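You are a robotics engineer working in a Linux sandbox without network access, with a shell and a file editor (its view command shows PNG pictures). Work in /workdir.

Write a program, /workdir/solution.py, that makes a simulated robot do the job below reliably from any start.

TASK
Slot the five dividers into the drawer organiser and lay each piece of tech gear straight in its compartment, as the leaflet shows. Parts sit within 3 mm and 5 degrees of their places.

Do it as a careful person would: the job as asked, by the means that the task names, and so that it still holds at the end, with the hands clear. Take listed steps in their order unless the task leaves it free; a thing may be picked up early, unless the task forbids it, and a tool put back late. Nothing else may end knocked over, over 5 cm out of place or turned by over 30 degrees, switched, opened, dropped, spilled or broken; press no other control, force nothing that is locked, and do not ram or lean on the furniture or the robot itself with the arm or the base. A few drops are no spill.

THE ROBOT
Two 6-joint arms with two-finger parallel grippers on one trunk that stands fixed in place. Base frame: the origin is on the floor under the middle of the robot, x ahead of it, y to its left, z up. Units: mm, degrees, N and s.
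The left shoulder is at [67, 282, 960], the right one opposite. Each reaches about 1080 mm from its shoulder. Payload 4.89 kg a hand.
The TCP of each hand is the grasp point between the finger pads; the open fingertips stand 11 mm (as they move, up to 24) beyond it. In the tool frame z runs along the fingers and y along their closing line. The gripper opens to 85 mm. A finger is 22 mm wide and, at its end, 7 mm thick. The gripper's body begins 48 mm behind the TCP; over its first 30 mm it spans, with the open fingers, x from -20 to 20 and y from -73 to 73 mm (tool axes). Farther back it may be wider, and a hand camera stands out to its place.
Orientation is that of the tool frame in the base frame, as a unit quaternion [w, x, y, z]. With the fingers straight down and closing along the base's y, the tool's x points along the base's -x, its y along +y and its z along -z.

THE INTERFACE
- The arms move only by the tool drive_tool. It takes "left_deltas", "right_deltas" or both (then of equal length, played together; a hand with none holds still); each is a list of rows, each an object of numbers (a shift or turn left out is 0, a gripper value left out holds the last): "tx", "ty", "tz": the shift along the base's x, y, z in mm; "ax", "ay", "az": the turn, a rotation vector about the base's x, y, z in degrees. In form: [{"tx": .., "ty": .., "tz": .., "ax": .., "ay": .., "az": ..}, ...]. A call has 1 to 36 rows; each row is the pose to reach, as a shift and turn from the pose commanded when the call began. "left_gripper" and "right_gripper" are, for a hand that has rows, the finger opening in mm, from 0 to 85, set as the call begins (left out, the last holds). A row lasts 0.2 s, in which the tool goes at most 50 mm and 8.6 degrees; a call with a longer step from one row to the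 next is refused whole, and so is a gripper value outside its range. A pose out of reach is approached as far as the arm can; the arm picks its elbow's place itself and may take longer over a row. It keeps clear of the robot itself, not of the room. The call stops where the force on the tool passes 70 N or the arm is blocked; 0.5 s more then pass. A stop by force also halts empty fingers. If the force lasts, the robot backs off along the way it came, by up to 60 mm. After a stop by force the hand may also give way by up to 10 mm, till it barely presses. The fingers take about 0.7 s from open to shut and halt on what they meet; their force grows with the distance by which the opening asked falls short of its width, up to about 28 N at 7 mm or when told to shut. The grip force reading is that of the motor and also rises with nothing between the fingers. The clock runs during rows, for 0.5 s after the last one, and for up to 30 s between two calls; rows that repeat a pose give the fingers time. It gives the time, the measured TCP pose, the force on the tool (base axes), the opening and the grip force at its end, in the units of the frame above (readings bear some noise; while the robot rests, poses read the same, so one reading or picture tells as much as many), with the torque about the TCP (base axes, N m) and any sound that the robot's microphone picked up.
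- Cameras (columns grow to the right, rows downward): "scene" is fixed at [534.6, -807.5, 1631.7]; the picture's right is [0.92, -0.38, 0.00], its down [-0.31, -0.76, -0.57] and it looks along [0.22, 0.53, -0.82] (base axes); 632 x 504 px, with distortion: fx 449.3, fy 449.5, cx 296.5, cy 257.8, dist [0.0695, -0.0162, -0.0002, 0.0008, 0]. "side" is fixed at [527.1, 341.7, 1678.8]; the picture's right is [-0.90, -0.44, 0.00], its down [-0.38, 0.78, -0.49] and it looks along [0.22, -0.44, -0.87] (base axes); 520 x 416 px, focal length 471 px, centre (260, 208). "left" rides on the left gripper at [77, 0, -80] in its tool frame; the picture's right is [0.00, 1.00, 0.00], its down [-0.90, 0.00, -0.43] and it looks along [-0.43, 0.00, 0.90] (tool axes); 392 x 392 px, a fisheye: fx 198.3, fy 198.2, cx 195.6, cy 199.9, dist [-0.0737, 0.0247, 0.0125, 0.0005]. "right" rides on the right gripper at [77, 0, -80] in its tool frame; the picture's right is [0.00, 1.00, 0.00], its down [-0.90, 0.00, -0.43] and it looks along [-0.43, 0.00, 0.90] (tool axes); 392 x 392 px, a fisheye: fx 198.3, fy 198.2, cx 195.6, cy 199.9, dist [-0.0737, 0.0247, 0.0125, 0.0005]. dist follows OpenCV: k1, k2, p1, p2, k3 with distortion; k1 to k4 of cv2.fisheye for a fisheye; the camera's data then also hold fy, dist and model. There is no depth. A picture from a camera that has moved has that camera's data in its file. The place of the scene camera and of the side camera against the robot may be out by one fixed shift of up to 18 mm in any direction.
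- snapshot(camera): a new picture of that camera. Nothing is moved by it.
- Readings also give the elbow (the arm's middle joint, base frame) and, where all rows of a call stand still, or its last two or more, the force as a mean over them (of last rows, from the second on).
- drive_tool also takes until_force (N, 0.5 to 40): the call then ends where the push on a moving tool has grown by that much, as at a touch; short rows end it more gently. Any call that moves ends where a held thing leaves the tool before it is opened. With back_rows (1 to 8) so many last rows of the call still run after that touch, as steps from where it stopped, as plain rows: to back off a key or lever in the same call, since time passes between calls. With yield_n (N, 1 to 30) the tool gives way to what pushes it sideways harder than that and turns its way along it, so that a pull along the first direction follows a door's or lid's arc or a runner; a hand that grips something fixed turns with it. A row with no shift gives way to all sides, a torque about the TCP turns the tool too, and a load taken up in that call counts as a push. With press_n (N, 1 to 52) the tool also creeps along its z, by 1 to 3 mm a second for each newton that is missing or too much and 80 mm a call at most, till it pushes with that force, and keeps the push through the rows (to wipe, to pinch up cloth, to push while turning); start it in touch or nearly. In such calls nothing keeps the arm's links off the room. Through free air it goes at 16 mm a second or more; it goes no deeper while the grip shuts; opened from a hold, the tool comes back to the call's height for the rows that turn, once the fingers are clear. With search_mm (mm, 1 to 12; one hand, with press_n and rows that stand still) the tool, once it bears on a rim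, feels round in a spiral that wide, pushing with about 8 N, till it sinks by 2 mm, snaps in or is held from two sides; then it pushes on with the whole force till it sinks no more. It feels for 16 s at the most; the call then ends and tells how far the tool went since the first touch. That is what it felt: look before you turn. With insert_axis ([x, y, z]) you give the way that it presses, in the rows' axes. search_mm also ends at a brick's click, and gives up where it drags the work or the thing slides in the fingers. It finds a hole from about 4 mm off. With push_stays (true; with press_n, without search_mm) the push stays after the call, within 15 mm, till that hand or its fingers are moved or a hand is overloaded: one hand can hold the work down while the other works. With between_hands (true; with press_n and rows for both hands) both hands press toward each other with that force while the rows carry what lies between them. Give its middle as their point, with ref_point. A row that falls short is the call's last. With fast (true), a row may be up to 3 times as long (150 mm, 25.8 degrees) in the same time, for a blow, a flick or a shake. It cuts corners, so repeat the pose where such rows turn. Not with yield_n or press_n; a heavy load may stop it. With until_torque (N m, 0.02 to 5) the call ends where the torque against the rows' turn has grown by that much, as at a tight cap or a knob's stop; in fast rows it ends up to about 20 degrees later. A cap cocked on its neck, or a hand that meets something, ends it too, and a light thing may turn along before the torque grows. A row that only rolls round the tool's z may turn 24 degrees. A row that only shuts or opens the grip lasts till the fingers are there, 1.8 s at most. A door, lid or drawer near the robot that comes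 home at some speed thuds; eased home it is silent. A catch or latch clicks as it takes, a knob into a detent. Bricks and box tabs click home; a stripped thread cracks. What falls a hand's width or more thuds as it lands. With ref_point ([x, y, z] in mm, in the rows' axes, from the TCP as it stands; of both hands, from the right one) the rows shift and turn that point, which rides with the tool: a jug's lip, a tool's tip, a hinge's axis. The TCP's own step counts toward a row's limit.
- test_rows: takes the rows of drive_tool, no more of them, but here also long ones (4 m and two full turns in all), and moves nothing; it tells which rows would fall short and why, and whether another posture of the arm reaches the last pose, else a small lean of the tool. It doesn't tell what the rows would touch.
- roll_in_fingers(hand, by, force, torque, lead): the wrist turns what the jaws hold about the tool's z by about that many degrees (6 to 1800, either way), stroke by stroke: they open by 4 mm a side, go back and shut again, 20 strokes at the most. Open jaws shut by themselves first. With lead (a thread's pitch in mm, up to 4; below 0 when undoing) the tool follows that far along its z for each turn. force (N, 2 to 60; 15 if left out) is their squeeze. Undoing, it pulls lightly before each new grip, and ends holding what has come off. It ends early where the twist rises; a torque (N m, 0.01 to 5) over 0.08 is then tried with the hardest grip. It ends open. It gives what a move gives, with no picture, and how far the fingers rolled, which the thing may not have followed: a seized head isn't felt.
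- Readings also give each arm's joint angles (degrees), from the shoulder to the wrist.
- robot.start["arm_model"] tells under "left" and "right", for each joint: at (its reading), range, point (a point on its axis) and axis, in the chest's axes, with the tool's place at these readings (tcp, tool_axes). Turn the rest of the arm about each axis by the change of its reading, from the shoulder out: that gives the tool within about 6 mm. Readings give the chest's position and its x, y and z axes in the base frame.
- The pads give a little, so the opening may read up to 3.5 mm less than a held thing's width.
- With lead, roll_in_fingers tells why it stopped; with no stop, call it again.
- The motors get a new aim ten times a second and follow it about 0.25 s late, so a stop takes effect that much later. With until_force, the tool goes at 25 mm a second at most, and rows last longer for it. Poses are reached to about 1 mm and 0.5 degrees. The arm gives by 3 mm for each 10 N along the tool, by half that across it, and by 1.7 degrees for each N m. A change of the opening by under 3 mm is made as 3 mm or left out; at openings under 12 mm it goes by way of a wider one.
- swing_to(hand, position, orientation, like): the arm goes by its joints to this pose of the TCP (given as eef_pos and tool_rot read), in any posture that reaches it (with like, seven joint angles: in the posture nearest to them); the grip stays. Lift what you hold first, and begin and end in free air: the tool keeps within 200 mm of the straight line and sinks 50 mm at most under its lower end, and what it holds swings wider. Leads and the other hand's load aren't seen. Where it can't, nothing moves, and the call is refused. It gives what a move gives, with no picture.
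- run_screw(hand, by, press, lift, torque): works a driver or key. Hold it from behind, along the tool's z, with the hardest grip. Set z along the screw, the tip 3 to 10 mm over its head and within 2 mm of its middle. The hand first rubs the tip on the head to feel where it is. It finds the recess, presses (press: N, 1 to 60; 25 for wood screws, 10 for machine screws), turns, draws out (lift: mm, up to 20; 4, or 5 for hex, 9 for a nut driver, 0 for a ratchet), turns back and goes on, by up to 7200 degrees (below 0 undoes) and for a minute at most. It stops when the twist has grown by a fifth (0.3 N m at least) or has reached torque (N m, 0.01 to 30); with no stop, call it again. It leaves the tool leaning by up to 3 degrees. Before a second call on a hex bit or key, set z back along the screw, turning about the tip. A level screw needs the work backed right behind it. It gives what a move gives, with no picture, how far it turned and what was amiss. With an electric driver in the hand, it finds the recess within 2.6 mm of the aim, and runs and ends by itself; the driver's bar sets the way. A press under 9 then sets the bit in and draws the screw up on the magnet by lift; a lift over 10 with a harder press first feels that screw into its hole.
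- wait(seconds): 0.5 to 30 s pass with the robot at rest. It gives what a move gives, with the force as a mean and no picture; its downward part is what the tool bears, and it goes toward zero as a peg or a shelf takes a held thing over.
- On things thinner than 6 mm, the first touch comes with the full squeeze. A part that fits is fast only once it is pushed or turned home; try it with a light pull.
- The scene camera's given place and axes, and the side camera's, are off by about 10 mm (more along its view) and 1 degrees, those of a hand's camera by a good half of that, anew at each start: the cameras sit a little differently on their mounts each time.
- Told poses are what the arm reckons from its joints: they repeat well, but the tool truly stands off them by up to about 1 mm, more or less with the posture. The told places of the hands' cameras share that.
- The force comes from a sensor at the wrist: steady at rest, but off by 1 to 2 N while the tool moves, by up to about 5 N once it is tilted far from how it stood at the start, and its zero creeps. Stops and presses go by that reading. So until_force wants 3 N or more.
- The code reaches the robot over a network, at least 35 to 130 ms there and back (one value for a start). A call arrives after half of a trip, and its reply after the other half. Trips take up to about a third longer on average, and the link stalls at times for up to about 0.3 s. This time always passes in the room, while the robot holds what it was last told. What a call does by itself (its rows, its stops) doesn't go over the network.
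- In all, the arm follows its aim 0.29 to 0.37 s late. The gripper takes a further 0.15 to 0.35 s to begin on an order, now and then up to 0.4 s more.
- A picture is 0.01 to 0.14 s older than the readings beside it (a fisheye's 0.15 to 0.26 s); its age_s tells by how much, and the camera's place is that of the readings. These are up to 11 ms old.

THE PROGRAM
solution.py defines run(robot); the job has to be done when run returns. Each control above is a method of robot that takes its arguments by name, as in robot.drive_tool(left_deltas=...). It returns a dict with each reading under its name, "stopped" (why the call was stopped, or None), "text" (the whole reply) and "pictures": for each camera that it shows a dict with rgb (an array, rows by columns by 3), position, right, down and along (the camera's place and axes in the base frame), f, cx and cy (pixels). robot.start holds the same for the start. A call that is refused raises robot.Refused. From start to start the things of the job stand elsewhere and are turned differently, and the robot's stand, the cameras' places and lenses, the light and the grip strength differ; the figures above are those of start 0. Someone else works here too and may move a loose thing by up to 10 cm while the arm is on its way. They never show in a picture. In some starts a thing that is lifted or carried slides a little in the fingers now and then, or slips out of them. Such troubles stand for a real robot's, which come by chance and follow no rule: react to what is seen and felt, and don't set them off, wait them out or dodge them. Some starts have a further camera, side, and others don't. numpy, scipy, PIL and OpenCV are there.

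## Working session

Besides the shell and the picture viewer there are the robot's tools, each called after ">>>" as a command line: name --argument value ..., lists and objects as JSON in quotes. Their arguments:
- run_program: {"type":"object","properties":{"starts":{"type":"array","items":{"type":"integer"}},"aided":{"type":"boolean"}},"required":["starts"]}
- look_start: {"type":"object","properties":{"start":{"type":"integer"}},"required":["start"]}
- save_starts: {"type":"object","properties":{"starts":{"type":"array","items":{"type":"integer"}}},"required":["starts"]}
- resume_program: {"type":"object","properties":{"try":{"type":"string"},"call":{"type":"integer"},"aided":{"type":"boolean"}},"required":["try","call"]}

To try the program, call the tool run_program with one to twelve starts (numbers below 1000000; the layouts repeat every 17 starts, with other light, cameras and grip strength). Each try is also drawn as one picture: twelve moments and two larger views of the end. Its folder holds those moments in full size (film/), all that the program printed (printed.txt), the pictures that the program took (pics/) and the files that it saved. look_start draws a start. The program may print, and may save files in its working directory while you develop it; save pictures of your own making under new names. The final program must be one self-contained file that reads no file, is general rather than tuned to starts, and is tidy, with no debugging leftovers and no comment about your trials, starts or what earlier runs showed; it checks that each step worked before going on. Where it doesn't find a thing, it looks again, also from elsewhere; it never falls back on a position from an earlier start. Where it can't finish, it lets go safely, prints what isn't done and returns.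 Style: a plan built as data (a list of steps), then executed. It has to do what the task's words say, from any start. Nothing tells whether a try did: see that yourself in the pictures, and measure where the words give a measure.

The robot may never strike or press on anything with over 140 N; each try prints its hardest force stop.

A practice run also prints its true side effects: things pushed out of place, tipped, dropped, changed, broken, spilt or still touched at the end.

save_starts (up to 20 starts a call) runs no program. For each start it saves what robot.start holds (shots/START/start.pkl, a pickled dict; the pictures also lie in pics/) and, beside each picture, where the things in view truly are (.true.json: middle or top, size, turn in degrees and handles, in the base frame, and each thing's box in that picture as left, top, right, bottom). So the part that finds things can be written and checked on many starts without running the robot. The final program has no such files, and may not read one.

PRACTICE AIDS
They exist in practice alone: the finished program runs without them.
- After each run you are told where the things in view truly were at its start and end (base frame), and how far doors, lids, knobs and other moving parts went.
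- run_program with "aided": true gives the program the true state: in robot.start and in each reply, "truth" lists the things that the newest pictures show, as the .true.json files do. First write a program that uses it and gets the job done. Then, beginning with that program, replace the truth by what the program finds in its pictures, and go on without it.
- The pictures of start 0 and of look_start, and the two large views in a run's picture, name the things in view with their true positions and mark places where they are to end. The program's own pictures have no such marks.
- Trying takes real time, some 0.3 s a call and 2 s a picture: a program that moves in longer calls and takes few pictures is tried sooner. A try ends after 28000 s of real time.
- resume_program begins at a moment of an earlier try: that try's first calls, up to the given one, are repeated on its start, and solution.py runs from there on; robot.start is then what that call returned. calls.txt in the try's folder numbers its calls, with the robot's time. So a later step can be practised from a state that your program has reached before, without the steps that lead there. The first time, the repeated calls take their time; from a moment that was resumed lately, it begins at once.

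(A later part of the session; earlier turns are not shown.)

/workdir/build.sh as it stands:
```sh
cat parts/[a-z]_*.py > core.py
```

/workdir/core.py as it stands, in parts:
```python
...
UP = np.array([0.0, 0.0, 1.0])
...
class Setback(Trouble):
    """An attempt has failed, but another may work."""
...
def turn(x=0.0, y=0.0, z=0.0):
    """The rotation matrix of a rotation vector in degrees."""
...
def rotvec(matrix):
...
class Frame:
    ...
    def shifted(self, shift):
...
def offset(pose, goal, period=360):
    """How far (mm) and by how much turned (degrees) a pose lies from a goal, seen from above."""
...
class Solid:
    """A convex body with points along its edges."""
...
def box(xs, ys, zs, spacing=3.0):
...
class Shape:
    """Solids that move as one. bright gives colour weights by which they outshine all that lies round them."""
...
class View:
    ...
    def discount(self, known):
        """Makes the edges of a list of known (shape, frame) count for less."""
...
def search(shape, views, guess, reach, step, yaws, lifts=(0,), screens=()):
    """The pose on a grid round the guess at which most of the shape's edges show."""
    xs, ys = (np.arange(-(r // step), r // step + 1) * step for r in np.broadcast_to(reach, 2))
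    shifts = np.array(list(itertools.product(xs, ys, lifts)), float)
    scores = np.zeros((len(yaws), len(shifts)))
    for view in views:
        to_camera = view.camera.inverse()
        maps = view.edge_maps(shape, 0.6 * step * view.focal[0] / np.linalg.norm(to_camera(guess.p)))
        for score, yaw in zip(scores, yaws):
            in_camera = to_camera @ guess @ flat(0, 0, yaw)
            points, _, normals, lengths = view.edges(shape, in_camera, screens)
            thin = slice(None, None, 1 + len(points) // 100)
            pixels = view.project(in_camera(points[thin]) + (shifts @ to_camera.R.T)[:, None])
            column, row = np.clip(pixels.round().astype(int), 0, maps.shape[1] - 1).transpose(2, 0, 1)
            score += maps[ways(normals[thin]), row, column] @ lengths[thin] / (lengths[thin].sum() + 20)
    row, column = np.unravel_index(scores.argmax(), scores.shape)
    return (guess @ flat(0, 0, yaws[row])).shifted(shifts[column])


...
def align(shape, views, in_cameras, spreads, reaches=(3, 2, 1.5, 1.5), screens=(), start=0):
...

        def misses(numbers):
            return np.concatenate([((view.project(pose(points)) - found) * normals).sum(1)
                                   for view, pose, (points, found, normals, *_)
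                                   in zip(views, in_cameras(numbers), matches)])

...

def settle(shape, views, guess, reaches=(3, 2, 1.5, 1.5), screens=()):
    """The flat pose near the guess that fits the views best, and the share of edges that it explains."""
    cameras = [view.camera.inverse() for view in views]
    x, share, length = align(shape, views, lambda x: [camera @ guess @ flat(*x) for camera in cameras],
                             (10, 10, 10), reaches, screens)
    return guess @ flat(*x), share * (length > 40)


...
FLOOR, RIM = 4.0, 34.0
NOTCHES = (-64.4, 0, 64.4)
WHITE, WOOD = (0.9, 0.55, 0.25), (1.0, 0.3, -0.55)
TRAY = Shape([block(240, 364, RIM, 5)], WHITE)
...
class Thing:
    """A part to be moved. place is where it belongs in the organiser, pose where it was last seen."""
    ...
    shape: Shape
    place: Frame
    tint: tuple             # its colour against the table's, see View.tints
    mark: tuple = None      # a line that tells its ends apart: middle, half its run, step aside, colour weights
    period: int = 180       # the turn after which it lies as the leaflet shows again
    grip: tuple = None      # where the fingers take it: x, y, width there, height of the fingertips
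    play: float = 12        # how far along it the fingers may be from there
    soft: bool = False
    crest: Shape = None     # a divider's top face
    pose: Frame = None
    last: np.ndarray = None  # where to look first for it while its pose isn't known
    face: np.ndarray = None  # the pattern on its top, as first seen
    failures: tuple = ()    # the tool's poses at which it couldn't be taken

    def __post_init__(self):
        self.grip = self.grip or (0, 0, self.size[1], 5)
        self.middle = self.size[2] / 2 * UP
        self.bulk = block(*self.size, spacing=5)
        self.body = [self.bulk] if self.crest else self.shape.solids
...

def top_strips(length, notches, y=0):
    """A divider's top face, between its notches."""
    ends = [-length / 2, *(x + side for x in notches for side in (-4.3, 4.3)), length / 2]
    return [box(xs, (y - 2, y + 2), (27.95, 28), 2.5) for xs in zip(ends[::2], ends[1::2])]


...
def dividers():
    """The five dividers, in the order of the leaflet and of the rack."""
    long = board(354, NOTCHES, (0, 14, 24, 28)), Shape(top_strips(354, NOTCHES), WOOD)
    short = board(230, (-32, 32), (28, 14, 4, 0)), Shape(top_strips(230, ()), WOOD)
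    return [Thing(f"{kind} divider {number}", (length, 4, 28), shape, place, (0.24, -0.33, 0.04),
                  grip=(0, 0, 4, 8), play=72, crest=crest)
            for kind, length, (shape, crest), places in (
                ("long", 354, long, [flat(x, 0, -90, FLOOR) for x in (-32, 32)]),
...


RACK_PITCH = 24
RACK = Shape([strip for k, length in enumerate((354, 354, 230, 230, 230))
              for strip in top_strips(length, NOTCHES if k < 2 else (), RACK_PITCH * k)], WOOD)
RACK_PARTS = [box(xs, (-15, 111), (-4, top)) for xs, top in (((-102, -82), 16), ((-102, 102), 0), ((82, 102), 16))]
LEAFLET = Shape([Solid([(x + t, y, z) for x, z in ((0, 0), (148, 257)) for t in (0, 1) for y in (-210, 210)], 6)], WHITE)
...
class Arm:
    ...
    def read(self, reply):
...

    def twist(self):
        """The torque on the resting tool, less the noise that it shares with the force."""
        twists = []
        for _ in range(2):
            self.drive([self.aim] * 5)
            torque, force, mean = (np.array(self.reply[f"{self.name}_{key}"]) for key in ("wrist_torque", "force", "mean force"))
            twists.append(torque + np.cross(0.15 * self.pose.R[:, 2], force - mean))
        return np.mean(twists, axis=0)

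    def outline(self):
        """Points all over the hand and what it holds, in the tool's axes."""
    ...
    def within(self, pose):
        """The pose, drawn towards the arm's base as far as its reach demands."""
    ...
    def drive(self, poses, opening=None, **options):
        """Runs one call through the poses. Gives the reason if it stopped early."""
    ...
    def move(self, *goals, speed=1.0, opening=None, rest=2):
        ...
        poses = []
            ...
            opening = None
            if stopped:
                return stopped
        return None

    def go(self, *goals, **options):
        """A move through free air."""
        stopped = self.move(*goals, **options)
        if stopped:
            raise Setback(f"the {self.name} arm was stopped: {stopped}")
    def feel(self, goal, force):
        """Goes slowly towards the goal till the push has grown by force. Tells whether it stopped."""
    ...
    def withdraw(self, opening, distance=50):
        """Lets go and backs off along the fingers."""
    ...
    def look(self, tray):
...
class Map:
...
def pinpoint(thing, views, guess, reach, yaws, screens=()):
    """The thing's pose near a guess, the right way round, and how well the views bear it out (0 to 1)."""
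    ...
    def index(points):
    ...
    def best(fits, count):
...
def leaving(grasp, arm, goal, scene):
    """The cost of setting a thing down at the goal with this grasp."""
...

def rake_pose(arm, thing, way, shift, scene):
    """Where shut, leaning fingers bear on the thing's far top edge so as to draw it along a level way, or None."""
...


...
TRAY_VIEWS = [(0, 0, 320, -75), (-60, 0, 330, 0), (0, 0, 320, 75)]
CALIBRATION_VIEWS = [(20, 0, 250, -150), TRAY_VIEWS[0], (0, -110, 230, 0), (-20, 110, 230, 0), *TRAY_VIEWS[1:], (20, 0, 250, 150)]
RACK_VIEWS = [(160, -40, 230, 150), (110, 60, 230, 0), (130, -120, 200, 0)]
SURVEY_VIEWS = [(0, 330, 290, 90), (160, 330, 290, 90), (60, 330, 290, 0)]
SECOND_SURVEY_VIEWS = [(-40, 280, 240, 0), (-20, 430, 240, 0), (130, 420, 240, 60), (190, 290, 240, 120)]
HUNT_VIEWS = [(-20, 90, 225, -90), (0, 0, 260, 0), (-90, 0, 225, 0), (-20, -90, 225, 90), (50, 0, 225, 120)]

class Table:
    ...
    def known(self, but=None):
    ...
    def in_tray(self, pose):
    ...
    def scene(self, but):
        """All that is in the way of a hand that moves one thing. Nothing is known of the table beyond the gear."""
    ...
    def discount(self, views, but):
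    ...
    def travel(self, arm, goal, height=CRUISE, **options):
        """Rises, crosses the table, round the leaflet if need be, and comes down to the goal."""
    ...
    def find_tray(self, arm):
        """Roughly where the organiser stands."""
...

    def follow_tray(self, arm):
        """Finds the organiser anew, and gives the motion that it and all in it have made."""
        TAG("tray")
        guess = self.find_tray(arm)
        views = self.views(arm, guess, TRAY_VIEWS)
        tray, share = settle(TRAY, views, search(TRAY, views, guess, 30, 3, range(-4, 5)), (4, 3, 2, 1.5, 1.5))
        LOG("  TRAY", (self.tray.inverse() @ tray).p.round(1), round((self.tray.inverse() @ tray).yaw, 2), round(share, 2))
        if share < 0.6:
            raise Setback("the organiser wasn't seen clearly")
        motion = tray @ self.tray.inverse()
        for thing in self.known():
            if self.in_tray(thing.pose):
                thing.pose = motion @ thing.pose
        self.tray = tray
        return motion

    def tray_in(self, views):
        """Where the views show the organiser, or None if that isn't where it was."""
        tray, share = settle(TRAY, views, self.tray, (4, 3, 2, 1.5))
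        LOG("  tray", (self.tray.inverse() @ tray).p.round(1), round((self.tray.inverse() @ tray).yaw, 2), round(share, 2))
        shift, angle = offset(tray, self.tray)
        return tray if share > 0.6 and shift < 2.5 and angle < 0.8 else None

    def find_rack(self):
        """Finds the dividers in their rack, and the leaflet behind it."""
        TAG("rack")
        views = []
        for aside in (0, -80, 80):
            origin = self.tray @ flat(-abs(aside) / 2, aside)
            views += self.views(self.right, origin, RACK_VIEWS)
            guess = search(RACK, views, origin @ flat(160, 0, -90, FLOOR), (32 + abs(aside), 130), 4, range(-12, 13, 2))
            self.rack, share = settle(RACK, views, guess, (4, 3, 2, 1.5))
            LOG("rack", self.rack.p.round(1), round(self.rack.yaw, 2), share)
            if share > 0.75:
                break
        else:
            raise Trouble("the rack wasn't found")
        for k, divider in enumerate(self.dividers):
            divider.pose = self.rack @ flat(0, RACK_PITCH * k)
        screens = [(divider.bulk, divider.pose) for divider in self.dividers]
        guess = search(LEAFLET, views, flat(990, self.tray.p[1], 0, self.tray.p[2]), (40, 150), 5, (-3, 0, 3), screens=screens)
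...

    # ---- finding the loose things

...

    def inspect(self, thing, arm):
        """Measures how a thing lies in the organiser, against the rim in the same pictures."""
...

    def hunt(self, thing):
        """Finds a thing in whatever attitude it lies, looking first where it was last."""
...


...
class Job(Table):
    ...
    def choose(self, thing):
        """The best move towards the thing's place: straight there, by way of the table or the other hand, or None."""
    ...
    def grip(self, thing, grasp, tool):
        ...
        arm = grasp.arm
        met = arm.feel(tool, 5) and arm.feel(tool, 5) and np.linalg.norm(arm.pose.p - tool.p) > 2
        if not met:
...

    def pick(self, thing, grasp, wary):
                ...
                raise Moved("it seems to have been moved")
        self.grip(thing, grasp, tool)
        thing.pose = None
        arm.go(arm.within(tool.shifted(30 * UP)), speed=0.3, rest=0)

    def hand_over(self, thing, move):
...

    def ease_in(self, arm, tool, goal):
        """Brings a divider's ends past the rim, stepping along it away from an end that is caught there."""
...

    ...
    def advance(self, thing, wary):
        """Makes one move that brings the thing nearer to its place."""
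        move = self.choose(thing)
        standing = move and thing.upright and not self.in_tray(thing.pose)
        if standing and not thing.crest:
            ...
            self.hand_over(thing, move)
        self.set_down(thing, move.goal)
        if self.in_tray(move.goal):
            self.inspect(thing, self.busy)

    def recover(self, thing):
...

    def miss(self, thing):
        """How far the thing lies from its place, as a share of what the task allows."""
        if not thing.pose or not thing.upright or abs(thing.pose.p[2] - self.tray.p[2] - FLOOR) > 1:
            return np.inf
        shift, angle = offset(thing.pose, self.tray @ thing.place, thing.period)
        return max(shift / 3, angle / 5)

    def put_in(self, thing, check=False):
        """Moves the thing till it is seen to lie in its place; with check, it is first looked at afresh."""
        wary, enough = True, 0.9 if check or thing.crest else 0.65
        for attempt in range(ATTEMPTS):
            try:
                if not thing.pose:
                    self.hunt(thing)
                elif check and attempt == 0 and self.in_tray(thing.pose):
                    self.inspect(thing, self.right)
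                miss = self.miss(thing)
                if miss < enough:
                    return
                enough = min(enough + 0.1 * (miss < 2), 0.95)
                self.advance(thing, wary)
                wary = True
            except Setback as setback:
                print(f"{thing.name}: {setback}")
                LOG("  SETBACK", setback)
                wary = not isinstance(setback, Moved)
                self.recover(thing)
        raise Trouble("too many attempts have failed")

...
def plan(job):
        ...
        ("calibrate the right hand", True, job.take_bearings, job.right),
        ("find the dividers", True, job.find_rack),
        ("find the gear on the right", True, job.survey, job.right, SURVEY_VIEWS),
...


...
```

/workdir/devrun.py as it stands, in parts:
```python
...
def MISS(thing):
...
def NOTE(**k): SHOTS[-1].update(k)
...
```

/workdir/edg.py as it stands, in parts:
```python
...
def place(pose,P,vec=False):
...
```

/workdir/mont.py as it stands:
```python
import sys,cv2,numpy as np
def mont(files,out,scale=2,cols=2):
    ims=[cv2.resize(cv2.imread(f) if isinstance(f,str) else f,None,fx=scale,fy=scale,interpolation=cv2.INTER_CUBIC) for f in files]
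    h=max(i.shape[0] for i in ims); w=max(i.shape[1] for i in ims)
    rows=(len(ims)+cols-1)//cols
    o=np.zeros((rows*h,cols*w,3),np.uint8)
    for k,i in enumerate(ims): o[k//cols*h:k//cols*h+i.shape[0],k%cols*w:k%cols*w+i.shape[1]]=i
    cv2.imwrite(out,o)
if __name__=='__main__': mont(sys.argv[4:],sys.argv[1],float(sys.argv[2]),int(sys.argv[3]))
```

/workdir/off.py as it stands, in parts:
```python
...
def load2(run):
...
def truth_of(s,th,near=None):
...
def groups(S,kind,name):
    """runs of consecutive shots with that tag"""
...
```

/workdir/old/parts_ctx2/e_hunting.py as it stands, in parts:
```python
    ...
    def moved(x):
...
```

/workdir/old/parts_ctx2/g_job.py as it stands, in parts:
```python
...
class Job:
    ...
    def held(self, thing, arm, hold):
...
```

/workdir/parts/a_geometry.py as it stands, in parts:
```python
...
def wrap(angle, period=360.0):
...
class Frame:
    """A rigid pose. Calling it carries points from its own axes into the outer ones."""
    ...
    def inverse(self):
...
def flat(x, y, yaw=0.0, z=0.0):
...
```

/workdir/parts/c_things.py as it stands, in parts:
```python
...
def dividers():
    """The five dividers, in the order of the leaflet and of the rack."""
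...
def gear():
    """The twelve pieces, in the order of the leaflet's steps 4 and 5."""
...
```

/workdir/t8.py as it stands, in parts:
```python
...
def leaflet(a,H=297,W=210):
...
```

```bash
cd /workdir && cat parts/e_hunting.py parts/e_finding.py; grep -m3 -n "until_force" runs/019_start9/calls.txt | cut -c1-400
```

```text
# ---------------------------------------------------------------- finding a thing in any attitude

def top_pattern(thing, view, pose):
    """The fine detail on the thing's top, and which parts of it the view shows."""
    xs, ys = (np.arange(8 - size / 2, size / 2 - 7.5) for size in thing.size[:2])
    points = pose(np.stack(np.meshgrid(xs, ys, thing.size[2]), -1)[:, :, 0])
    colours = lookup(view.rgb, view.pixels(points))
    facing = unit(view.camera.p - points) @ pose.R[:, 2]
    detail = cv2.GaussianBlur(colours, (0, 0), 1) - cv2.GaussianBlur(colours, (0, 0), 3.5)
    return detail, (view.shows(points) & (facing > 0.3))[:, :, None]


def face_strength(thing, views, pose):
    """From -1 to 1, how clearly the pattern remembered from the thing's top shows; 0 if that side is hidden."""
    if thing.face is None:
        return 0
    strengths = []
    for detail, shown in (top_pattern(thing, view, pose) for view in views):
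        if shown.mean() > 0.6:
            powers = [np.mean(shown * a * b) for a, b in ((detail, thing.face), (detail,) * 2, (thing.face,) * 2)]
            strengths.append(powers[0] / np.sqrt(powers[1] * powers[2] + 0.01))
    return np.tanh(4 * (max(strengths) - 0.33)) if strengths else 0


def attitudes():
    """Rotations in steps of some 15 degrees, but for those that a half turn of a box would repeat."""
    ups = [up for up in itertools.product(range(-3, 4), range(4), range(4)) if 3 in np.abs(up)]
    return [turn(z=yaw) @ Rotation.align_vectors([UP], [up])[0].as_matrix() for up in ups for yaw in range(0, 360, 15)]


def rummage(shape, size, tint, views, centre, reach):
    """The likeliest poses, in any attitude, of a shape of this size and tint within reach of the centre."""
    def index(points):
        return (points / 3).round().astype(np.int32) @ [len(xs) * len(zs), len(zs), 1]

    half = np.linalg.norm(size) / 2 + 6
    xs, zs = np.arange(-reach - half, reach + half, 3), np.arange(-6, 2 * half + 50, 3)
    grid = centre + np.stack(np.meshgrid(xs, xs, zs, indexing="ij"), -1).reshape(-1, 3)
    volumes, colour, seen = [], 0, 1e-6
    for view in views:
        pixels = view.pixels(grid)
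        inside = view.inside(pixels)
        maps = view.edge_maps(shape, 3.5 * view.focal[0] / np.linalg.norm(view.camera.p - centre))
        volumes.append(np.uint8([np.where(inside, 255 * lookup(layer, pixels), 60) for layer in maps[:8]]))
        colour, seen = colour + likeness(view.tints(pixels), tint) * inside, seen + inside
    colour = np.float32(colour / seen)
    steps = range(-reach, reach + 1, 6)
    places = centre + np.array(list(itertools.product(steps, steps, range(0, 49, 6))))
    starts, middle, found = index(places - grid[0]), size[2] / 2 * UP, []
    core = middle + np.array(list(itertools.product((-0.4, -0.2, 0, 0.2, 0.4), (-0.3, 0.3), (-0.25, 0.25)))) * size
    corners = block(*size).corners
    for axes in attitudes():
        pose = Frame(-axes @ middle + np.abs(axes[2]) @ size / 2 * UP, axes)
        fill = colour[index(pose(core))[:, None] + starts].mean(0)
        likely, marks = np.flatnonzero(fill >= 0.6 * fill.max()), []
        for view, volume in zip(views, volumes):
            points, _, normals, lengths = view.edges(shape, view.camera.inverse() @ pose.shifted(centre))
            if len(points):
                some = np.searchsorted(lengths.cumsum(), np.linspace(0, 0.999, 24) * lengths.sum())
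                offsets = ways(normals[some]) % 8 * len(grid) + index(pose(points[some]))
                marks.append(volume.ravel()[offsets[:, None] + starts[likely]])
        if marks:
            merits = np.vstack(marks).mean(0) / 255 + 0.5 * fill[likely] + 0.03 * (np.abs(axes[2]).max() > 0.999)
            found.append((merits.max(), pose.shifted(places[likely[merits.argmax()]])))
    poses = []
    for _, pose in sorted(found, key=lambda candidate: -candidate[0]):
        apart = [np.linalg.norm(pose(corners)[:, None] - other(corners), axis=-1).min(1).mean() for other in poses]
        if len(poses) < 16 and min(apart, default=99) > 8:
            poses.append(pose)
    return poses


def refit(shape, views, guess, middle, screens, spreads=(6, 6, 6, 10, 10, 10)):
    """The pose in any attitude near the guess that fits the views best, and the share of edges that it explains."""
    cameras, pivot = [view.camera.inverse() for view in views], guess(middle)
    x, share, length = align(shape, views, lambda x: [camera @ about(pivot, nudge(x)) @ guess for camera in cameras],
                             spreads, (5, 4, 3, 2, 1.5, 1.5), screens)
    return about(pivot, nudge(x)) @ guess, share * (length > 40)


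def divider_guesses(divider, views, centre, reach):
    """Finds pieces of a divider and tries all of it at every shift along each."""
    piece, half = Solid(block(72, 4, 28).corners), divider.size[0] / 2
    piece.keep(np.abs(piece.tangents[:, 0]) > 0.5)
    shifts, guesses = np.arange(30 - half, half - 30, 3)[:, None] * [1, 0, 0], []
    for guess in rummage(Shape([piece]), (72, 4, 28), divider.tint, views, centre, reach):
        pose = refit(Shape([piece]), views, guess, divider.middle, (), (0.1 + 6 * (1 - np.abs(guess.R[:, 0]))).tolist() + [8] * 3)[0]
        merits = 0
        for view in views:
            points, _, normals, _ = view.edges(Shape([divider.bulk]), view.camera.inverse() @ pose)
            column, row = np.clip(view.pixels(pose(points + shifts[:, None])).round().astype(int), 0, len(view.rgb) - 1).T
            merits = merits + view.edge_maps(divider.shape, 2)[ways(normals)[:, None], row, column].sum(0)
        guesses.append(pose @ Frame(shifts[np.argmax(merits)]))
    return guesses


def best_pose(thing, views, guesses, scene):
    """Of the poses near the guesses, turned over in every way, the one that the views bear out best, and how well."""
    def judge(guess, *spreads):
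        screens = [(solid, frame) for solid, frame in scene.obstacles if clearance(guess(thing.skin[::9]), [(solid, frame)]) < 15]
        pose, share = refit(thing.shape, views, guess, thing.middle, screens, *spreads)
        gap = clearance(pose(thing.skin), scene.obstacles + scene.grounds)
        signs = [face_strength(thing, views, pose @ flat(0, 0, yaw)) for yaw in (0, 180)]
        marks = 0.15 * max(signs) + (0.15 * mark_strength(thing, views, pose) if thing.mark else 0)
        merit = share + 0.4 * colour_fill(thing, views, pose) + marks - 0.04 * np.clip(abs(gap) - 2, 0, 8)
        LOG("      ", f"{merit:.2f} share {share:.2f} fill {colour_fill(thing, views, pose):.2f} marks {marks:.2f} gap {gap:.1f}", pose(thing.middle).round(), pose.R[2].round(2), round(pose.yaw), bool(spreads), level=2)
        return merit + 0.02 * pose.R[2, 2] + 0.06 * bool(spreads), pose

    def best(fits, count):
        return sorted(fits, key=lambda fit: -fit[0])[:count]

    flips = [about(thing.middle, Frame(R=axes)) for axes in CUBE_TURNS if np.abs(thing.size @ np.abs(axes) - thing.size).max() < 8]
    fits = best([judge(pose @ flip) for _, pose in best(map(judge, guesses), 3) for flip in flips], 4)
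    fits += [judge(pose, (6, 6, 1e-4, 1e-4, 1e-4, 10)) for pose in [laid_flat(thing, pose, scene) for _, pose in fits] if pose]
    merit, pose = best(fits, 1)[0]
    return pose, merit


def laid_flat(thing, pose, scene):
    """The pose that rests squarely on the table or on the organiser's floor, if this one nearly does."""
    lying = thing.lying(pose)[0]
    rest = pose @ lying
    ground = max(frame.p[2] + solid.corners[:, 2].max() for solid, frame in scene.grounds
                 if solid.depth(frame.inverse()(rest.p) * [1, 1, 0]) < 1)
    if rest.R[2, 2] > 0.93 and abs(rest.p[2] - ground) < 4:
        return flat(*pose(thing.middle)[:2], rest.yaw, ground) @ lying.inverse()
    return None


# ---------------------------------------------------------------- finding the gear

def likeness(tints, tint):
    """How like one tint the tints are, from 0 to 1."""
    along = tints @ unit(np.array(tint))
    aside = np.linalg.norm(tints, axis=-1) ** 2 - along ** 2
    strength = np.tanh(1.3 * np.maximum(along, 0) / np.linalg.norm(tint))
    return strength * np.exp(-aside / (0.06 + 0.4 * np.abs(along)) ** 2)


class Map:
    """What the views show, from above, of a level rectangle round a centre."""
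    STEP, YAWS = 3.0, range(0, 180, 10)

    def __init__(self, views, centre, reach, height):
        xs, ys = (np.arange(-r, r, self.STEP) for r in reach)
        self.grid = centre + np.stack(np.meshgrid(xs, ys, [0], indexing="ij"), -1)[:, :, 0]
        points = self.grid + height * UP
        shown = np.array([view.shows(points) for view in views], np.float32)
        self.weights = shown / np.maximum(shown.sum(0), 1)
        self.tints = np.array([view.tints(view.pixels(points)) for view in views])
        colours = np.array([lookup(cv2.GaussianBlur(view.rgb, (0, 0), 0.8), view.pixels(points)) for view in views])
        dx, dy = np.gradient(colours, axis=(1, 2))
        slopes = [np.linalg.norm(dx * np.cos(a) + dy * np.sin(a), axis=-1) for a in np.radians(self.YAWS)]
        clear = np.tanh(np.maximum(slopes - np.roll(slopes, 9, 0), 0) / 10)
        self.edges = [cv2.dilate((way * self.weights).sum(0), np.ones((2, 2))) for way in clear]

    def blobs(self, thing):
        """The likeliest poses of the thing, by the colour and the four edges of its top."""
        def mean(layer, area):
            return cv2.filter2D(layer, -1, area / area.sum())

        offsets = np.moveaxis(np.mgrid[-22:23, -22:23], 0, -1) * self.STEP
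        match, merits = (likeness(self.tints, thing.tint) * self.weights).sum(0), []
        for k, yaw in enumerate(self.YAWS):
            local = offsets @ turn(z=yaw)[:2, :2]
            beyond = np.concatenate([local, -local], -1) - np.tile(thing.size[:2], 2) / 2
            gap, side = beyond.max(-1), beyond.argmax(-1)
            edges = [mean(self.edges[(k + 9 * n) % 18], (np.abs(gap + 0.5) < 1.8) & (side == n)) for n in range(4)]
            colour = mean(match, gap < -3) - mean(match, (gap > 8) & (gap < 17))
            merits.append((colour + np.min(edges, 0) + np.mean(edges, 0)) / 3)
        best, which = np.max(merits, 0), np.argmax(merits, 0)
        peaks = np.argwhere((best == cv2.dilate(best, np.ones((17, 17)))) & (best > max(0.25, 0.6 * best.max())))
        peaks = sorted(map(tuple, peaks), key=lambda peak: -best[peak])[:4]
        return [Frame(self.grid[peak], turn(z=self.YAWS[which[peak]])) for peak in peaks]


def mark_strength(thing, views, pose):
    """How clearly the thing's mark shows where this pose would have it, from -1 to 1."""
    middle, run, aside, weights = map(np.array, thing.mark)
    lines = middle + np.linspace(-1, 1, 9)[:, None] * run + np.array([0, -1, 1])[:, None, None] * aside
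    levels = [lookup(view.rgb, view.pixels(pose(lines))).mean(1) @ weights
              for view in views if view.shows(pose(lines[0])).all()]
    return np.tanh(np.sum(np.reshape(levels, (-1, 3)) @ [1, -0.5, -0.5]) / max(len(levels), 1) / 25)


def colour_fill(thing, views, pose):
    """How far the thing's colour fills its outline, from 0 to 1."""
    points = pose(thing.middle + (thing.bulk.points[::3] - thing.middle) * np.array([0.3, 0.55, 0.8])[:, None, None])
    return np.mean([likeness(view.tints(view.pixels(points)), thing.tint).mean() for view in views
                    if view.shows(points[0]).mean() > 0.5] or 0)


def clutter(thing, views, pose):
    """How far other colours than the table's lie round the thing's outline, from 0 to 1."""
    shares = []
    for view in views:
        _, pixels, normals, _ = view.edges(thing.shape, view.camera.inverse() @ pose)
        if len(pixels) > 30:
            middle = view.pixels(pose(thing.middle))
            outer = view.tints(middle + (pixels - middle) * 1.15 + 4 * normals)
            shares.append(np.tanh((outer[:, :2] ** 2).sum(1) / 0.05).mean())
    return np.mean(shares or 1)


def pinpoint(thing, views, guess, reach, yaws, screens=()):
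    """The thing's pose near a guess, the right way round, and how well the views bear it out (0 to 1)."""
    def fit(start, near):
        start = search(thing.shape, views, start, near, 1.5, range(-4, 5, 2), screens=screens)
        return settle(thing.shape, views, start, screens=screens)

    pose, share = fit(search(thing.shape, views, guess, reach, 3, yaws, screens=screens), 3)
    if not thing.mark:
        return pose, share
    fits = [(pose, share), fit(pose @ flat(0, 0, thing.period / 2), 7.5)]
    fits = [(pose, share * (0.6 + 0.4 * mark_strength(thing, views, pose))) for pose, share in fits]
    return max(fits, key=lambda fit: fit[1])


def candidates(things, views, centre, reach):
    """(merit, thing, pose) for whatever looks like one of the things within reach (x, y) of the centre."""
    low, high = (Map(views, centre, reach, height) for height in (19, 35))
    found = []
    for thing in things:
        outline = thing.shape.edges(300 * UP)[0]
        sway = 18 if thing.size[0] > 80 else 90
        yaws = [yaw + flip for yaw in range(-sway, sway + 1, 6) for flip in range(0, thing.period, 180)]
        for guess in (high if outline[:, 2].mean() > 27 else low).blobs(thing):
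            pose, belief = pinpoint(thing, views, guess, 12, yaws)
            found.append((belief + 0.6 * (colour_fill(thing, views, pose) - clutter(thing, views, pose)), thing, pose))
    return [candidate for candidate in found if candidate[0] > 0.55]


def assign(found):
    """Gives each thing its best candidate that no other thing has a better claim to."""
    poses = {}
    for _, thing, pose in sorted(found, key=lambda candidate: -candidate[0]):
        taken = any(other.bulk.depth(there.inverse()(pose.p + 10 * UP)) < 8 for other, there in poses.items())
        if thing not in poses and not taken:
            poses[thing] = pose
    return poses
```

```bash
cd /workdir && cat > t23.py <<'E'
from off import *
import sys
class T(Table):
    def __init__(s): s.dividers,s.gear=dividers(),gear()
run=sys.argv[1]; S=load2(run)
J=T(); L=[s for s in S if 'rack' in s][0]; J.rack,J.leaflet=Frame(*L['rack']),Frame(*L['leaflet'])
rows=[]
for th in J.gear:
    for kind in ('check','lost'):
      for G in groups(S,kind,th.name):
        V=[s['view'] for s in G]; t=truth_of(G[-1],th); 
        if not t: continue
        J.tray=V[0].tray
        tray,sh=settle(TRAY,V,J.tray,(4,3,2,1.5)); J.tray=tray
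        if not J.in_tray(Frame(t['centre'])): continue
        o=[x for x in G[-1]['truth'] if 'organiser' in x['name']][0]
        for d in J.dividers: d.pose=tray@d.place
        for g in J.gear:
            u=truth_of(G[-1],g); g.pose=tray@g.place if u and J.in_tray(Frame(u['centre'])) else None
        goal=tray@th.place
        true=goal.R.T@(np.array(t['centre'])-flat(*o['centre'][:2],tray.yaw,740)(th.place([-3*(th.name=='tripod'),0,0])))
        out=[]
        for disc in (0,1):
            if disc:
                for v in V: v.kept_maps={}
                J.discount(V,th)
            p,b=pinpoint(th,V,goal,6,(-4,0,4),J.scene(th).obstacles); e=goal.inverse()@p
            out+=[(tray.R.T@goal.R@(e.p-true))[:2].round(1),round(wrap(e.yaw,th.period),1),round(b,2)]
        print(kind,th.name[:9].ljust(9),len(V),G[0]['hand'][0],true[:2].round(1),*out)
E
python3 t23.py 018_start0
```

```text
check green car 2 l [-0.9  2.2] [0.9 0.1] 0.4 0.68 [0.9 0.1] 0.5 0.35
check green car 2 r [-0.7  2.4] [-1.2  0.3] 0.4 0.71 [-1.2  0.3] 0.4 0.5
lost green car 15 r [-1.  2.] [ 0.1 -0.2] 0.5 0.98 [ 0.1 -0.2] 0.5 0.93
check white car 2 l [-0.1  0.2] [-0.1 -0.2] -0.1 0.7 [-0.1 -0.3] -0.1 0.58
check white car 2 r [ 0.9 -0.5] [-0.1  0.7] 1.0 0.78 [-0.2  0.7] 1.0 0.6
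check mouse     2 r [0.5 0. ] [0.1 0.5] 0.1 0.71 [0.1 0.5] 0.1 0.71
check mouse     2 r [ 1.3 -0.6] [0.8 1.3] -1.2 0.67 [0.8 1.3] -1.2 0.67
check battery c 2 r [ 0.5 -0.1] [0.7 0.1] 0.4 0.84 [0.7 0.1] 0.4 0.84
check battery c 2 r [ 0.6 -0.5] [-0.2  1.3] 0.5 0.87 [-0.2  1.3] 0.5 0.87
check phone cla 2 l [ 1.5 -0.3] [ 0.3 -0.8] 0.7 0.64 [ 0.3 -0.8] 0.8 0.64
check phone cla 2 r [ 1.7 -0.9] [-0.  -0.2] 0.4 0.74 [ 0.  -0.2] 0.5 0.76
lost phone cla 10 r [ 1.4 -0.6] [ 0.4 -0.5] 0.6 0.77 [ 0.4 -0.5] 0.7 0.72
check card safe 2 l [ 1.6 -0.5] [0.2 1. ] 1.6 0.89 [0.2 1. ] 1.6 0.86
check card safe 2 r [ 1.4 -1. ] [1.3 1.2] 1.7 0.84 [1.3 1.2] 1.6 0.83
check card safe 2 r [-0.6 -1. ] [1.5 0.1] 0.1 0.84 [1.5 0.1] 0.1 0.84
check action ca 2 r [ 1.3 -0.2] [0.3 1. ] -2.1 0.69 [0.3 1. ] -2.2 0.64
check action ca 2 r [ 0.3 -0.1] [0.9 0.7] -2.1 0.73 [1.4 1.8] 4.9 0.58
check power ban 2 r [0.9 0.4] [ 1.5 -0.2] 0.6 0.64 [ 1.5 -0.2] 0.6 0.65
check power ban 2 r [0.8 1.4] [ 0.3 -0.5] -0.0 0.66 [ 0.3 -0.5] -0.0 0.64
lost power ban 5 r [0.7 0.7] [ 0.6 -0. ] 0.2 0.82 [ 0.6 -0.2] 0.1 0.75
lost power ban 5 r [0.7 1.6] [-0.5  0.1] -0.1 0.83 [-0.5 -0.2] -0.2 0.75
check tripod    2 r [0.1 0.1] [1.1 0.6] 0.2 0.69 [1.1 0.6] 0.2 0.66
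check tripod    2 r [0.1 0. ] [ 0.8 -2.4] 0.1 0.68 [ 0.8 -2.5] 0.1 0.66
check microphon 2 r [-0.7  0.1] [ 0.8 -0.2] -0.2 0.91 [ 0.8 -0.2] -0.2 0.82
check microphon 2 r [-0.7  0.1] [ 1.4 -0.3] 0.1 0.65 [ 1.4 -0.3] 0.1 0.54
```

```bash
cd /workdir && grep -E "  tray|  TRAY|cost" runs/018_start0/log.txt | awk -F'[][]' '$2>=340' | cut -c1-60 | paste - - - | cut -c1-190
```

```text
[361]   tray [-2.4  0.1  0. ] 0.12 0.94	[364] green carton [('left', 64.0, [-46.0, 0.0, -0.0, 0.0], 	[371]   tray [-1.8 -0.5  0. ] 0.06 0.88
[380]   tray [-0.9  0.   0. ] -0.35 0.84	[380] green carton [('right', 54.0, [88.0, -20.0, 1.0, 0.0],	[398]   tray [-0.6  0.2  0. ] -0.4 0.97
[398] green carton [('right', 54.0, [88.0, 20.0, -1.0, 0.0],	[415]   tray [-0.4  0.5  0. ] -0.47 0.97	[415] green carton [('left', 54.0, [-92.0, -0.0, -0.0, 0.0],
[434]   tray [-0.4  0.3  0. ] -0.46 0.97	[438] white carton [('left', 44.0, [-70.0, 0.0, -0.0, 0.0], 	[445]   tray [ 0.  -0.1  0. ] -0.38 0.99
[454]   tray [ 0.1 -0.   0. ] -0.32 0.99	[457] mouse [('right', 69.5, [3.0, 0.0, -0.0, 0.0], [-15.0, 	[474]   tray [-0.1  0.1  0. ] -0.4 0.94
[477] mouse [('right', 69.5, [0.0, 0.0, 0.0, -0.0], [-15.0, 	[485]   tray [ 0.3 -0.3  0. ] -0.43 1.0	[494]   tray [-0.9  0.9  0. ] -0.37 0.84
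[497] battery case [('right', 47.0, [-72.0, 0.0, -0.0, 0.0],	[505]   tray [-0.9  1.4  0. ] -0.4 0.88	[514]   tray [-0.9  0.8  0. ] -0.48 0.77
[518] charger [('left', 44.0, [-11.0, 0.0, -0.0, 0.0], [0.0,	[526]   tray [-1.1  1.1  0. ] -0.41 1.0	[535]   tray [-1.5  0.7  0. ] -0.37 0.99
[537] phone clamp [('left', 46.0, [15.0, 0.0, -0.0, 0.0], [0	[544]   tray [-1.5  1.2  0. ] -0.44 0.92	[553]   tray [-1.3  0.5  0. ] -0.18 0.91
[553] phone clamp [('right', 36.0, [-2.0, 0.0, -0.0, 0.0], [	[570]   tray [-1.5  0.4  0. ] -0.37 0.95	[570] phone clamp [('right', 36.0, [-2.0, 3.0, 0.0, -0.0], [
[587]   tray [-1.5  0.5  0. ] -0.43 0.91	[592] card safe [('left', 47.7, [50.0, 18.0, -25.0, 0.0], [-	[599]   tray [-0.9  0.2  0. ] -0.41 0.79
[609]   tray [-1.2  0.7  0. ] -0.21 0.94	[612] earbud case [('right', 46.0, [40.0, 0.0, -0.0, 0.0], [	[620]   tray [-1.4 -0.   0. ] -0.28 0.92
[630]   tray [-0.9  0.9  0. ] -0.11 0.9	[632] action camera [('right', 40.0, [38.0, 0.0, -0.0, 0.0],	[639]   tray [-0.8  1.3  0. ] -0.28 0.9
[648]   tray [-0.9  1.1  0. ] -0.04 0.87	[651] power bank [('right', 64.0, [18.0, 3.0, -10.0, 0.0], [	[660]   tray [-0.8  1.3  0. ] -0.39 0.94
[670]   tray [0.  0.7 0. ] -0.05 0.83	[670] power bank [('right', 54.0, [-92.0, 0.0, -0.0, 0.0], [	[687]   tray [-0.1  0.6  0. ] -0.21 0.96
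[691] tripod [('right', 42.9, [-103.0, 7.0, -14.0, 0.0], [8.	[698]   tray [-0.2 -1.7  0. ] -0.18 0.88	[708]   tray [-0.6  0.8  0. ] -0.05 0.92
[711] microphone [('right', 49.0, [-85.0, 0.0, -0.0, 0.0], [	[719]   tray [-0.5  0.3  0. ] -0.12 0.93	[729]   tray [-0.3  0.8  0. ] -0.03 0.99
[735]   tray [0.2 0.4 0. ] -0.23 0.76	[741]   tray [-0.2  0.4  0. ] -0.17 0.93	[747]   tray [-0.4  0.2  0. ] -0.2 0.78
[753]   tray [ 0.2 -0.2  0. ] -0.22 0.77	[759]   tray [-0.1  0.1  0. ] -0.13 0.98	[765]   tray [-0.1  0.7  0. ] 0.13 0.83
[771]   tray [-0.4  0.4  0. ] 0.13 0.76	[771] card safe [('right', 36.0, [-1.0, -0.0, -20.0, 0.0], [	[778]   tray [-0.8  1.5  0. ] -0.19 0.88
[787]   tray [-0.6  0.8  0. ] 0.08 0.82	[793]   tray [-0.5  1.2  0. ] 0.08 0.92	[799]   tray [-0.3  1.1  0. ] 0.06 0.87
[805]   tray [-0.8  0.7  0. ] -0.07 0.8	[805] power bank [('right', 54.0, [-93.0, 0.0, 0.0, -0.0], [	[822]   tray [-0.2  0.8  0. ] -0.16 0.97
[828]   tray [-0.3  0.8  0. ] -0.01 0.94	[834]   tray [-0.6  0.8  0. ] -0.03 0.9	
```

```bash
cd /workdir && cp -r parts old/parts_ctx5 && python3 - <<'E'
import re
def sub(f,a,b):
    s=open(f).read(); assert s.count(a)==1,(f,a,s.count(a)); open(f,'w').write(s.replace(a,b))
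B,C,D,G,H=['parts/'+n+'.py' for n in ('b_vision','c_things','d_arm','g_job','h_job')]
sub(B,"shifts = np.array(list(itertools.product(xs, ys, lifts)), float)","shifts = np.array(list(itertools.product(xs, ys, lifts))) @ guess.R.T")
sub(B,'''def settle(shape, views, guess, reaches=(3, 2, 1.5, 1.5), screens=()):''','''def settle(shape, views, guess, reaches=(3, 2, 1.5, 1.5), screens=(), spreads=(10, 10, 10)):''')
sub(B,"                             (10, 10, 10), reaches, screens)","                             spreads, reaches, screens)")
sub(C,"""    crest: Shape = None     # a divider's top face
""","""    crest: Shape = None     # a divider's top face
    slot: Frame = None      # where a divider stands in the rack, till it is touched
""")
sub(C,'''def top_strips(length, notches, y=0):''','''def top_strips(length, notches):''')
sub(C,"box(xs, (y - 2, y + 2), (27.95, 28), 2.5)","box(xs, (-2, 2), (27.95, 28), 2.5)")
sub(C,'''    return [Thing(f"{kind} divider {number}", (length, 4, 28), shape, place, (0.24, -0.33, 0.04),
                  grip=(0, 0, 4, 8), play=72, crest=crest)''','''    slots = (flat(0, 24 * k) for k in range(5))
    return [Thing(f"{kind} divider {number}", (length, 4, 28), shape, place, (0.24, -0.33, 0.04),
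                  grip=(0, 0, 4, 8), play=72, crest=crest, slot=next(slots))''')
sub(C,'''RACK_PITCH = 24
RACK = Shape([strip for k, length in enumerate((354, 354, 230, 230, 230))
              for strip in top_strips(length, NOTCHES if k < 2 else (), RACK_PITCH * k)], WOOD)
''','')
sub(D,'''    def twist(self):
        """The torque on the resting tool, less the noise that it shares with the force."""
        twists = []
        for _ in range(2):
            self.drive([self.aim] * 5)
            torque, force, mean = (np.array(self.reply[f"{self.name}_{key}"]) for key in ("wrist_torque", "force", "mean force"))
            twists.append(torque + np.cross(0.15 * self.pose.R[:, 2], force - mean))
        return np.mean(twists, axis=0)

''','')
sub(D,'''            if stopped:
                return stopped
        return None

    def go''','''            if stopped:
                return stopped
        if rest:
            # Stops leave the commanded pose a little unsure; at rest, the measured one tells it best.
            self.aim = Frame(0.6 * self.aim.p + 0.4 * self.pose.p, turn(*0.4 * rotvec(self.pose.R @ self.aim.R.T)) @ self.aim.R)
        return None

    def go''')
sub(G,"*TRAY_VIEWS[1:], (20, 0, 250, 150)]","*TRAY_VIEWS[1:], (20, 0, 250, 150),\n                     (-30, 130, 165, 80), (30, 130, 165, -100), (30, -130, 165, -100), (-30, -130, 165, 80)]")
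sub(G,"HUNT_VIEWS = [","CHECK_VIEWS = [(0, 45, 175, -85), (0, -45, 175, 85)]\nHUNT_VIEWS = [")
s=open(G).read()
a=s.index('    def follow_tray'); b=s.index('    # ---- finding the loose things')
s=s[:a]+'''    def follow_tray(self, arm):
        """Finds the organiser anew; all that is in it has moved along."""
        TAG("tray")
        guess = self.find_tray(arm)
        views = self.views(arm, guess, TRAY_VIEWS)
        tray, share = settle(TRAY, views, search(TRAY, views, guess, 30, 3, range(-4, 5)), (4, 3, 2, 1.5, 1.5))
        LOG("  TRAY", (self.tray.inverse() @ tray).p.round(1), round((self.tray.inverse() @ tray).yaw, 2), round(share, 2))
        if share < 0.6:
            raise Setback("the organiser wasn't seen clearly")
        for thing in self.known():
            if self.in_tray(thing.pose):
                thing.pose = tray @ self.tray.inverse() @ thing.pose
        self.tray = tray

    def tray_in(self, views):
        """Where the views show the organiser, or None if that isn't where it was."""
        tray, share = settle(TRAY, views, self.tray, (4, 3, 2, 1.5))
        LOG("  tray", (self.tray.inverse() @ tray).p.round(1), round((self.tray.inverse() @ tray).yaw, 2), round(share, 2))
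        shift, angle = offset(tray, self.tray)
        return tray if share > 0.6 and shift + 2 * angle < (1.7 if views[1:] else 3) else None

    def find_rack(self):
        """Finds the rack by the dividers that still stand in it, and gives the views."""
        TAG("rack")
        racked = [divider for divider in self.dividers if divider.slot]
        tops = Shape([Solid(divider.slot(strip.corners), 2.5) for divider in racked for strip in divider.crest.solids], WOOD)
        views, guess = [], self.rack or self.tray @ flat(160, 0, -90, FLOOR)
        for aside in (0, -80, 80):
            views += self.views(self.right, guess @ flat(aside, -abs(aside) / 2, 90), RACK_VIEWS)
            reach = 130, abs(aside) + (12 if self.rack else 32)
            rack, share = settle(tops, views, search(tops, views, guess, reach, 4, range(-12, 13, 2)), (4, 3, 2, 1.5))
            LOG("rack", (guess.inverse() @ rack).p.round(1), round((guess.inverse() @ rack).yaw, 2), round(share, 2))
            if share > 0.75:
                self.rack = rack
                for divider in racked:
                    divider.pose = rack @ divider.slot
                return views
        for divider in racked if self.rack else ():
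            divider.slot, divider.last, divider.pose = None, self.rack(divider.slot.p), None
        raise Setback("the rack wasn't found")

    def find_leaflet(self):
        """Finds the rack, and the leaflet that stands behind it."""
        views = self.find_rack()
        screens = [(divider.bulk, divider.pose) for divider in self.dividers]
        guess = search(LEAFLET, views, flat(990, self.tray.p[1], 0, self.tray.p[2]), (40, 150), 5, (-3, 0, 3), screens=screens)
        self.leaflet, share = settle(LEAFLET, views, guess, (6, 4, 3, 2), screens)
        LOG("leaflet", self.leaflet.p.round(1), round(self.leaflet.yaw, 2), share)

'''+s[b:]
a=s.index('    def inspect'); b=s.index('    def hunt')
s=s[:a]+'''    def miss(self, thing):
        """How far the thing lies from its place, as a share of what the task allows."""
        if not thing.pose or not thing.upright or abs(thing.pose.p[2] - self.tray.p[2] - FLOOR) > 1:
            return np.inf
        shift, angle = offset(thing.pose, self.tray @ thing.place, thing.period)
        return max(shift / 3, angle / 5)

    def inspect(self, thing, arm):
        """Measures a thing in the organiser against the rim in the same pictures, from more sides if it seems off."""
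        for places in (CHECK_VIEWS, CHECK_VIEWS + HUNT_VIEWS):
            TAG("check " + thing.name)
            views = self.views(arm, thing.pose, places)
            tray = self.tray_in(views)
            if not tray:
                self.follow_tray(arm)
            guess = (tray or self.tray) @ self.tray.inverse() @ thing.pose
            pose, belief = settle(thing.crest, views, guess) if thing.crest else \\
                pinpoint(thing, views, guess, 6, (-4, 0, 4), self.scene(thing).obstacles)
            NOTE(pose=(guess.p, guess.R))
            LOG("  check", len(views), (self.tray @ thing.place).inverse()((thing.pose @ guess.inverse() @ pose).p)[:2].round(1), round(wrap((thing.pose @ guess.inverse() @ pose).yaw - (self.tray @ thing.place).yaw, thing.period), 1), round(belief, 2), "truth", MISS(thing))
            if belief > 0.45:
                thing.pose = thing.pose @ guess.inverse() @ pose
                if tray and self.miss(thing) < 0.5:
                    return
        if belief <= 0.45:
            raise Setback("it doesn't lie as it was put")

'''+s[b:]
s=s.replace("RACK_VIEWS = [(160, -40, 230, 150), (110, 60, 230, 0), (130, -120, 200, 0)]","RACK_VIEWS = [(0, -40, 226, 150), (-50, 60, 226, 0), (-30, -120, 196, 0)]")
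open(G,'w').write(s)

s=open(H).read()
a=s.index('    def miss'); b=s.index('    def put_in'); s=s[:a]+s[b:]
a=s.index('    def ease_in'); b=s.index('    def rake')
s=s[:a]+'''    def bring_over(self, thing, goal):
        """Carries the thing over a goal in the organiser, following that if it has moved. Gives the goal and the view."""
        arm, place = self.busy, self.tray.inverse() @ goal
        for last in (False, True):
            if leaving(self.held, arm, self.tray @ place, self.scene(thing)) == np.inf:
                raise Setback("the organiser has been moved out of reach")
            self.travel(arm, (self.tray @ place @ self.held.hold).shifted(42 * UP), rest=4)
            TAG("over " + thing.name)
            view = arm.look(self.tray)
            NOTE(hold=(self.held.hold.p, self.held.hold.R))
            LOG("  over", ERR(thing, arm.pose @ self.held.hold.inverse()), (arm.pose.p - (self.tray @ place @ self.held.hold).p).round(1), rotvec(arm.pose.R @ (self.tray @ place @ self.held.hold).R.T).round(2))
            if last or self.tray_in([view]):
                return self.tray @ place, view
            self.follow_tray(arm)

    def lower(self, goal, force):
        """Feels the way down with the thing in the hand, and gives the height over the goal at which it bears."""
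        arm, tool = self.busy, goal @ self.held.hold
        for _ in range(2):
            arm.feel(tool.shifted(-5 * UP), force)
            LOG("  down", (arm.pose.p - tool.p).round(1), arm.opening)
            if arm.pose.p[2] < tool.p[2] + 2.5:
                break
        return arm.pose.p[2] - tool.p[2]

    def release(self, thing, goal):
        self.busy.withdraw(max(self.held.width, self.busy.opening) + 3.5)
        thing.pose, thing.last = goal if goal.R[2, 2] > 0.99 else None, goal.p

    def set_down(self, thing, goal):
        """Lowers the thing in the hand onto the goal till it bears, and lets go."""
        if self.in_tray(goal):
            goal, _ = self.bring_over(thing, goal)
        else:
            self.travel(self.busy, (goal @ self.held.hold).shifted(42 * UP))
        if self.lower(goal, 4) > 9 and self.in_tray(goal):
            raise Setback("it doesn't go all the way down")
        self.release(thing, goal)

    def slot_in(self, divider, goal):
        """Slots the divider in one end after the other, shaking it a little so that each finds its gap."""
        def trace(steps, **options):
            """Each step: shift along, shift aside, height of the first end, height of the second."""
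            self.busy.go(*[goal @ Frame([end * along, aside, (first + second) / 2],
                                        turn(y=end * np.degrees((second - first) / divider.size[0]))) @ self.held.hold
                           for along, aside, first, second in steps], rest=0, **options)

        for end, play in ((1, 1.5), (-1, 2.2), (1, 3)):
            goal, view = self.bring_over(divider, self.tray @ divider.place @ flat(0, 0, 180 * round((goal.yaw - (self.tray @ divider.place).yaw) / 180)))
            shifts = [np.clip(settle(shape, [view], pose, (5, 4, 3, 2, 1.5), spreads=(3, 3, 0.001))[0].p - pose.p, -3, 3)
                      for shape, pose in ((TRAY, self.tray), (divider.crest, view.tool @ self.held.hold.inverse()))]
            LOG("  shifts", (np.array(shifts) @ goal.R)[:, :2].round(1).tolist())
            goal = goal.shifted(shifts[0] - shifts[1])
            shake = [(play * swing, 27.5 - k * 0.9) for k, swing in enumerate((1, -1, 0.8, -0.6, 0.3, 0))]
            trace([(-play - 0.5, 0, 36, 40), (-play - 0.5, 0, 27.5, 38), (play, 0, 27.5, 37)]
                  + [(play, aside, height, 36) for aside, height in shake] + [(play, 0, 23, 28)]
                  + [(play / 2, aside, 23, height) for aside, height in shake], speed=0.035)
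            if self.lower(goal, 6) < 2.5:
                self.release(divider, self.tray @ divider.place)
                return self.follow_tray(self.busy)
            # A caught end has turned the divider in the fingers. Dabbing each end on the rim levels it.
            trace([(0, 0, 50, 50)] + [(along, 0, height, height) for along in (5, -5) for height in (50, 28.5, 50)], speed=0.1)
        raise Setback("it doesn't go all the way down")

'''+s[b:]
open(H,'w').write(s)
sub(H,"        met = arm.feel(tool, 5) and arm.feel(tool, 5) and","        thing.slot = None\n        met = arm.feel(tool, 5) and arm.feel(tool, 11) and")
sub(H,'''        self.grip(thing, grasp, tool)
        thing.pose = None
        arm.go(arm.within(tool.shifted(30 * UP)), speed=0.3, rest=0)''','''        self.grip(thing, grasp, tool)
        way = max(thing.pose.R[:, 2], -thing.pose.R[:, 2], key=UP.dot)
        thing.pose = None
        arm.go(arm.within(tool.shifted(30 * (way if thing.crest and way[2] > 0.95 else UP))), speed=0.3, rest=0)''')
sub(H,'''        move = self.choose(thing)
        standing =''','''        if thing.slot:
            self.find_rack()
        move = self.choose(thing)
        standing =''')
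sub(H,'''        self.set_down(thing, move.goal)
        if self.in_tray(move.goal):
            self.inspect(thing, self.busy)
''','''        inside = self.in_tray(move.goal)
        (self.slot_in if inside and thing.crest else self.set_down)(thing, move.goal)
        if inside:
            self.inspect(thing, self.busy)
''')
sub(H,"                if not thing.pose:\n                    self.hunt(thing)","                if not thing.pose and not thing.slot:\n                    self.hunt(thing)")
sub(H,"0.9 if check or thing.crest else 0.65","0.9 if check or thing.crest else 0.75")
sub(H,'("find the dividers", True, job.find_rack)','("find the dividers", True, job.find_leaflet)')
E
sh build.sh; python3 -c "import core"; grep -n "follow_tray\|search(" core.py | cut -c1-170
```

```text
350:def search(shape, views, guess, reach, step, yaws, lifts=(0,), screens=()):
433:    seen = [(view.camera.inverse() @ search(shape, [view], guess, 42, 6, (-3, 0, 3), range(-27, 28, 9)))(corners)
796:        start = search(thing.shape, views, start, near, 1.5, range(-4, 5, 2), screens=screens)
799:    pose, share = fit(search(thing.shape, views, guess, reach, 3, yaws, screens=screens), 3)
1225:            guess = search(TRAY, [view], origin @ flat(x + 50, y), (104, 168), 8, range(-24, 25, 3), range(-27, 28, 9))
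1256:                self.follow_tray(self.right)
1259:    def follow_tray(self, arm):
1264:        tray, share = settle(TRAY, views, search(TRAY, views, guess, 30, 3, range(-4, 5)), (4, 3, 2, 1.5, 1.5))
1289:            rack, share = settle(tops, views, search(tops, views, guess, reach, 4, range(-12, 13, 2)), (4, 3, 2, 1.5))
1304:        guess = search(LEAFLET, views, flat(990, self.tray.p[1], 0, self.tray.p[2]), (40, 150), 5, (-3, 0, 3), screens=screens)
1352:                self.follow_tray(arm)
1374:                self.follow_tray(arm)
1500:            self.follow_tray(arm)
1546:                return self.follow_tray(self.busy)
```

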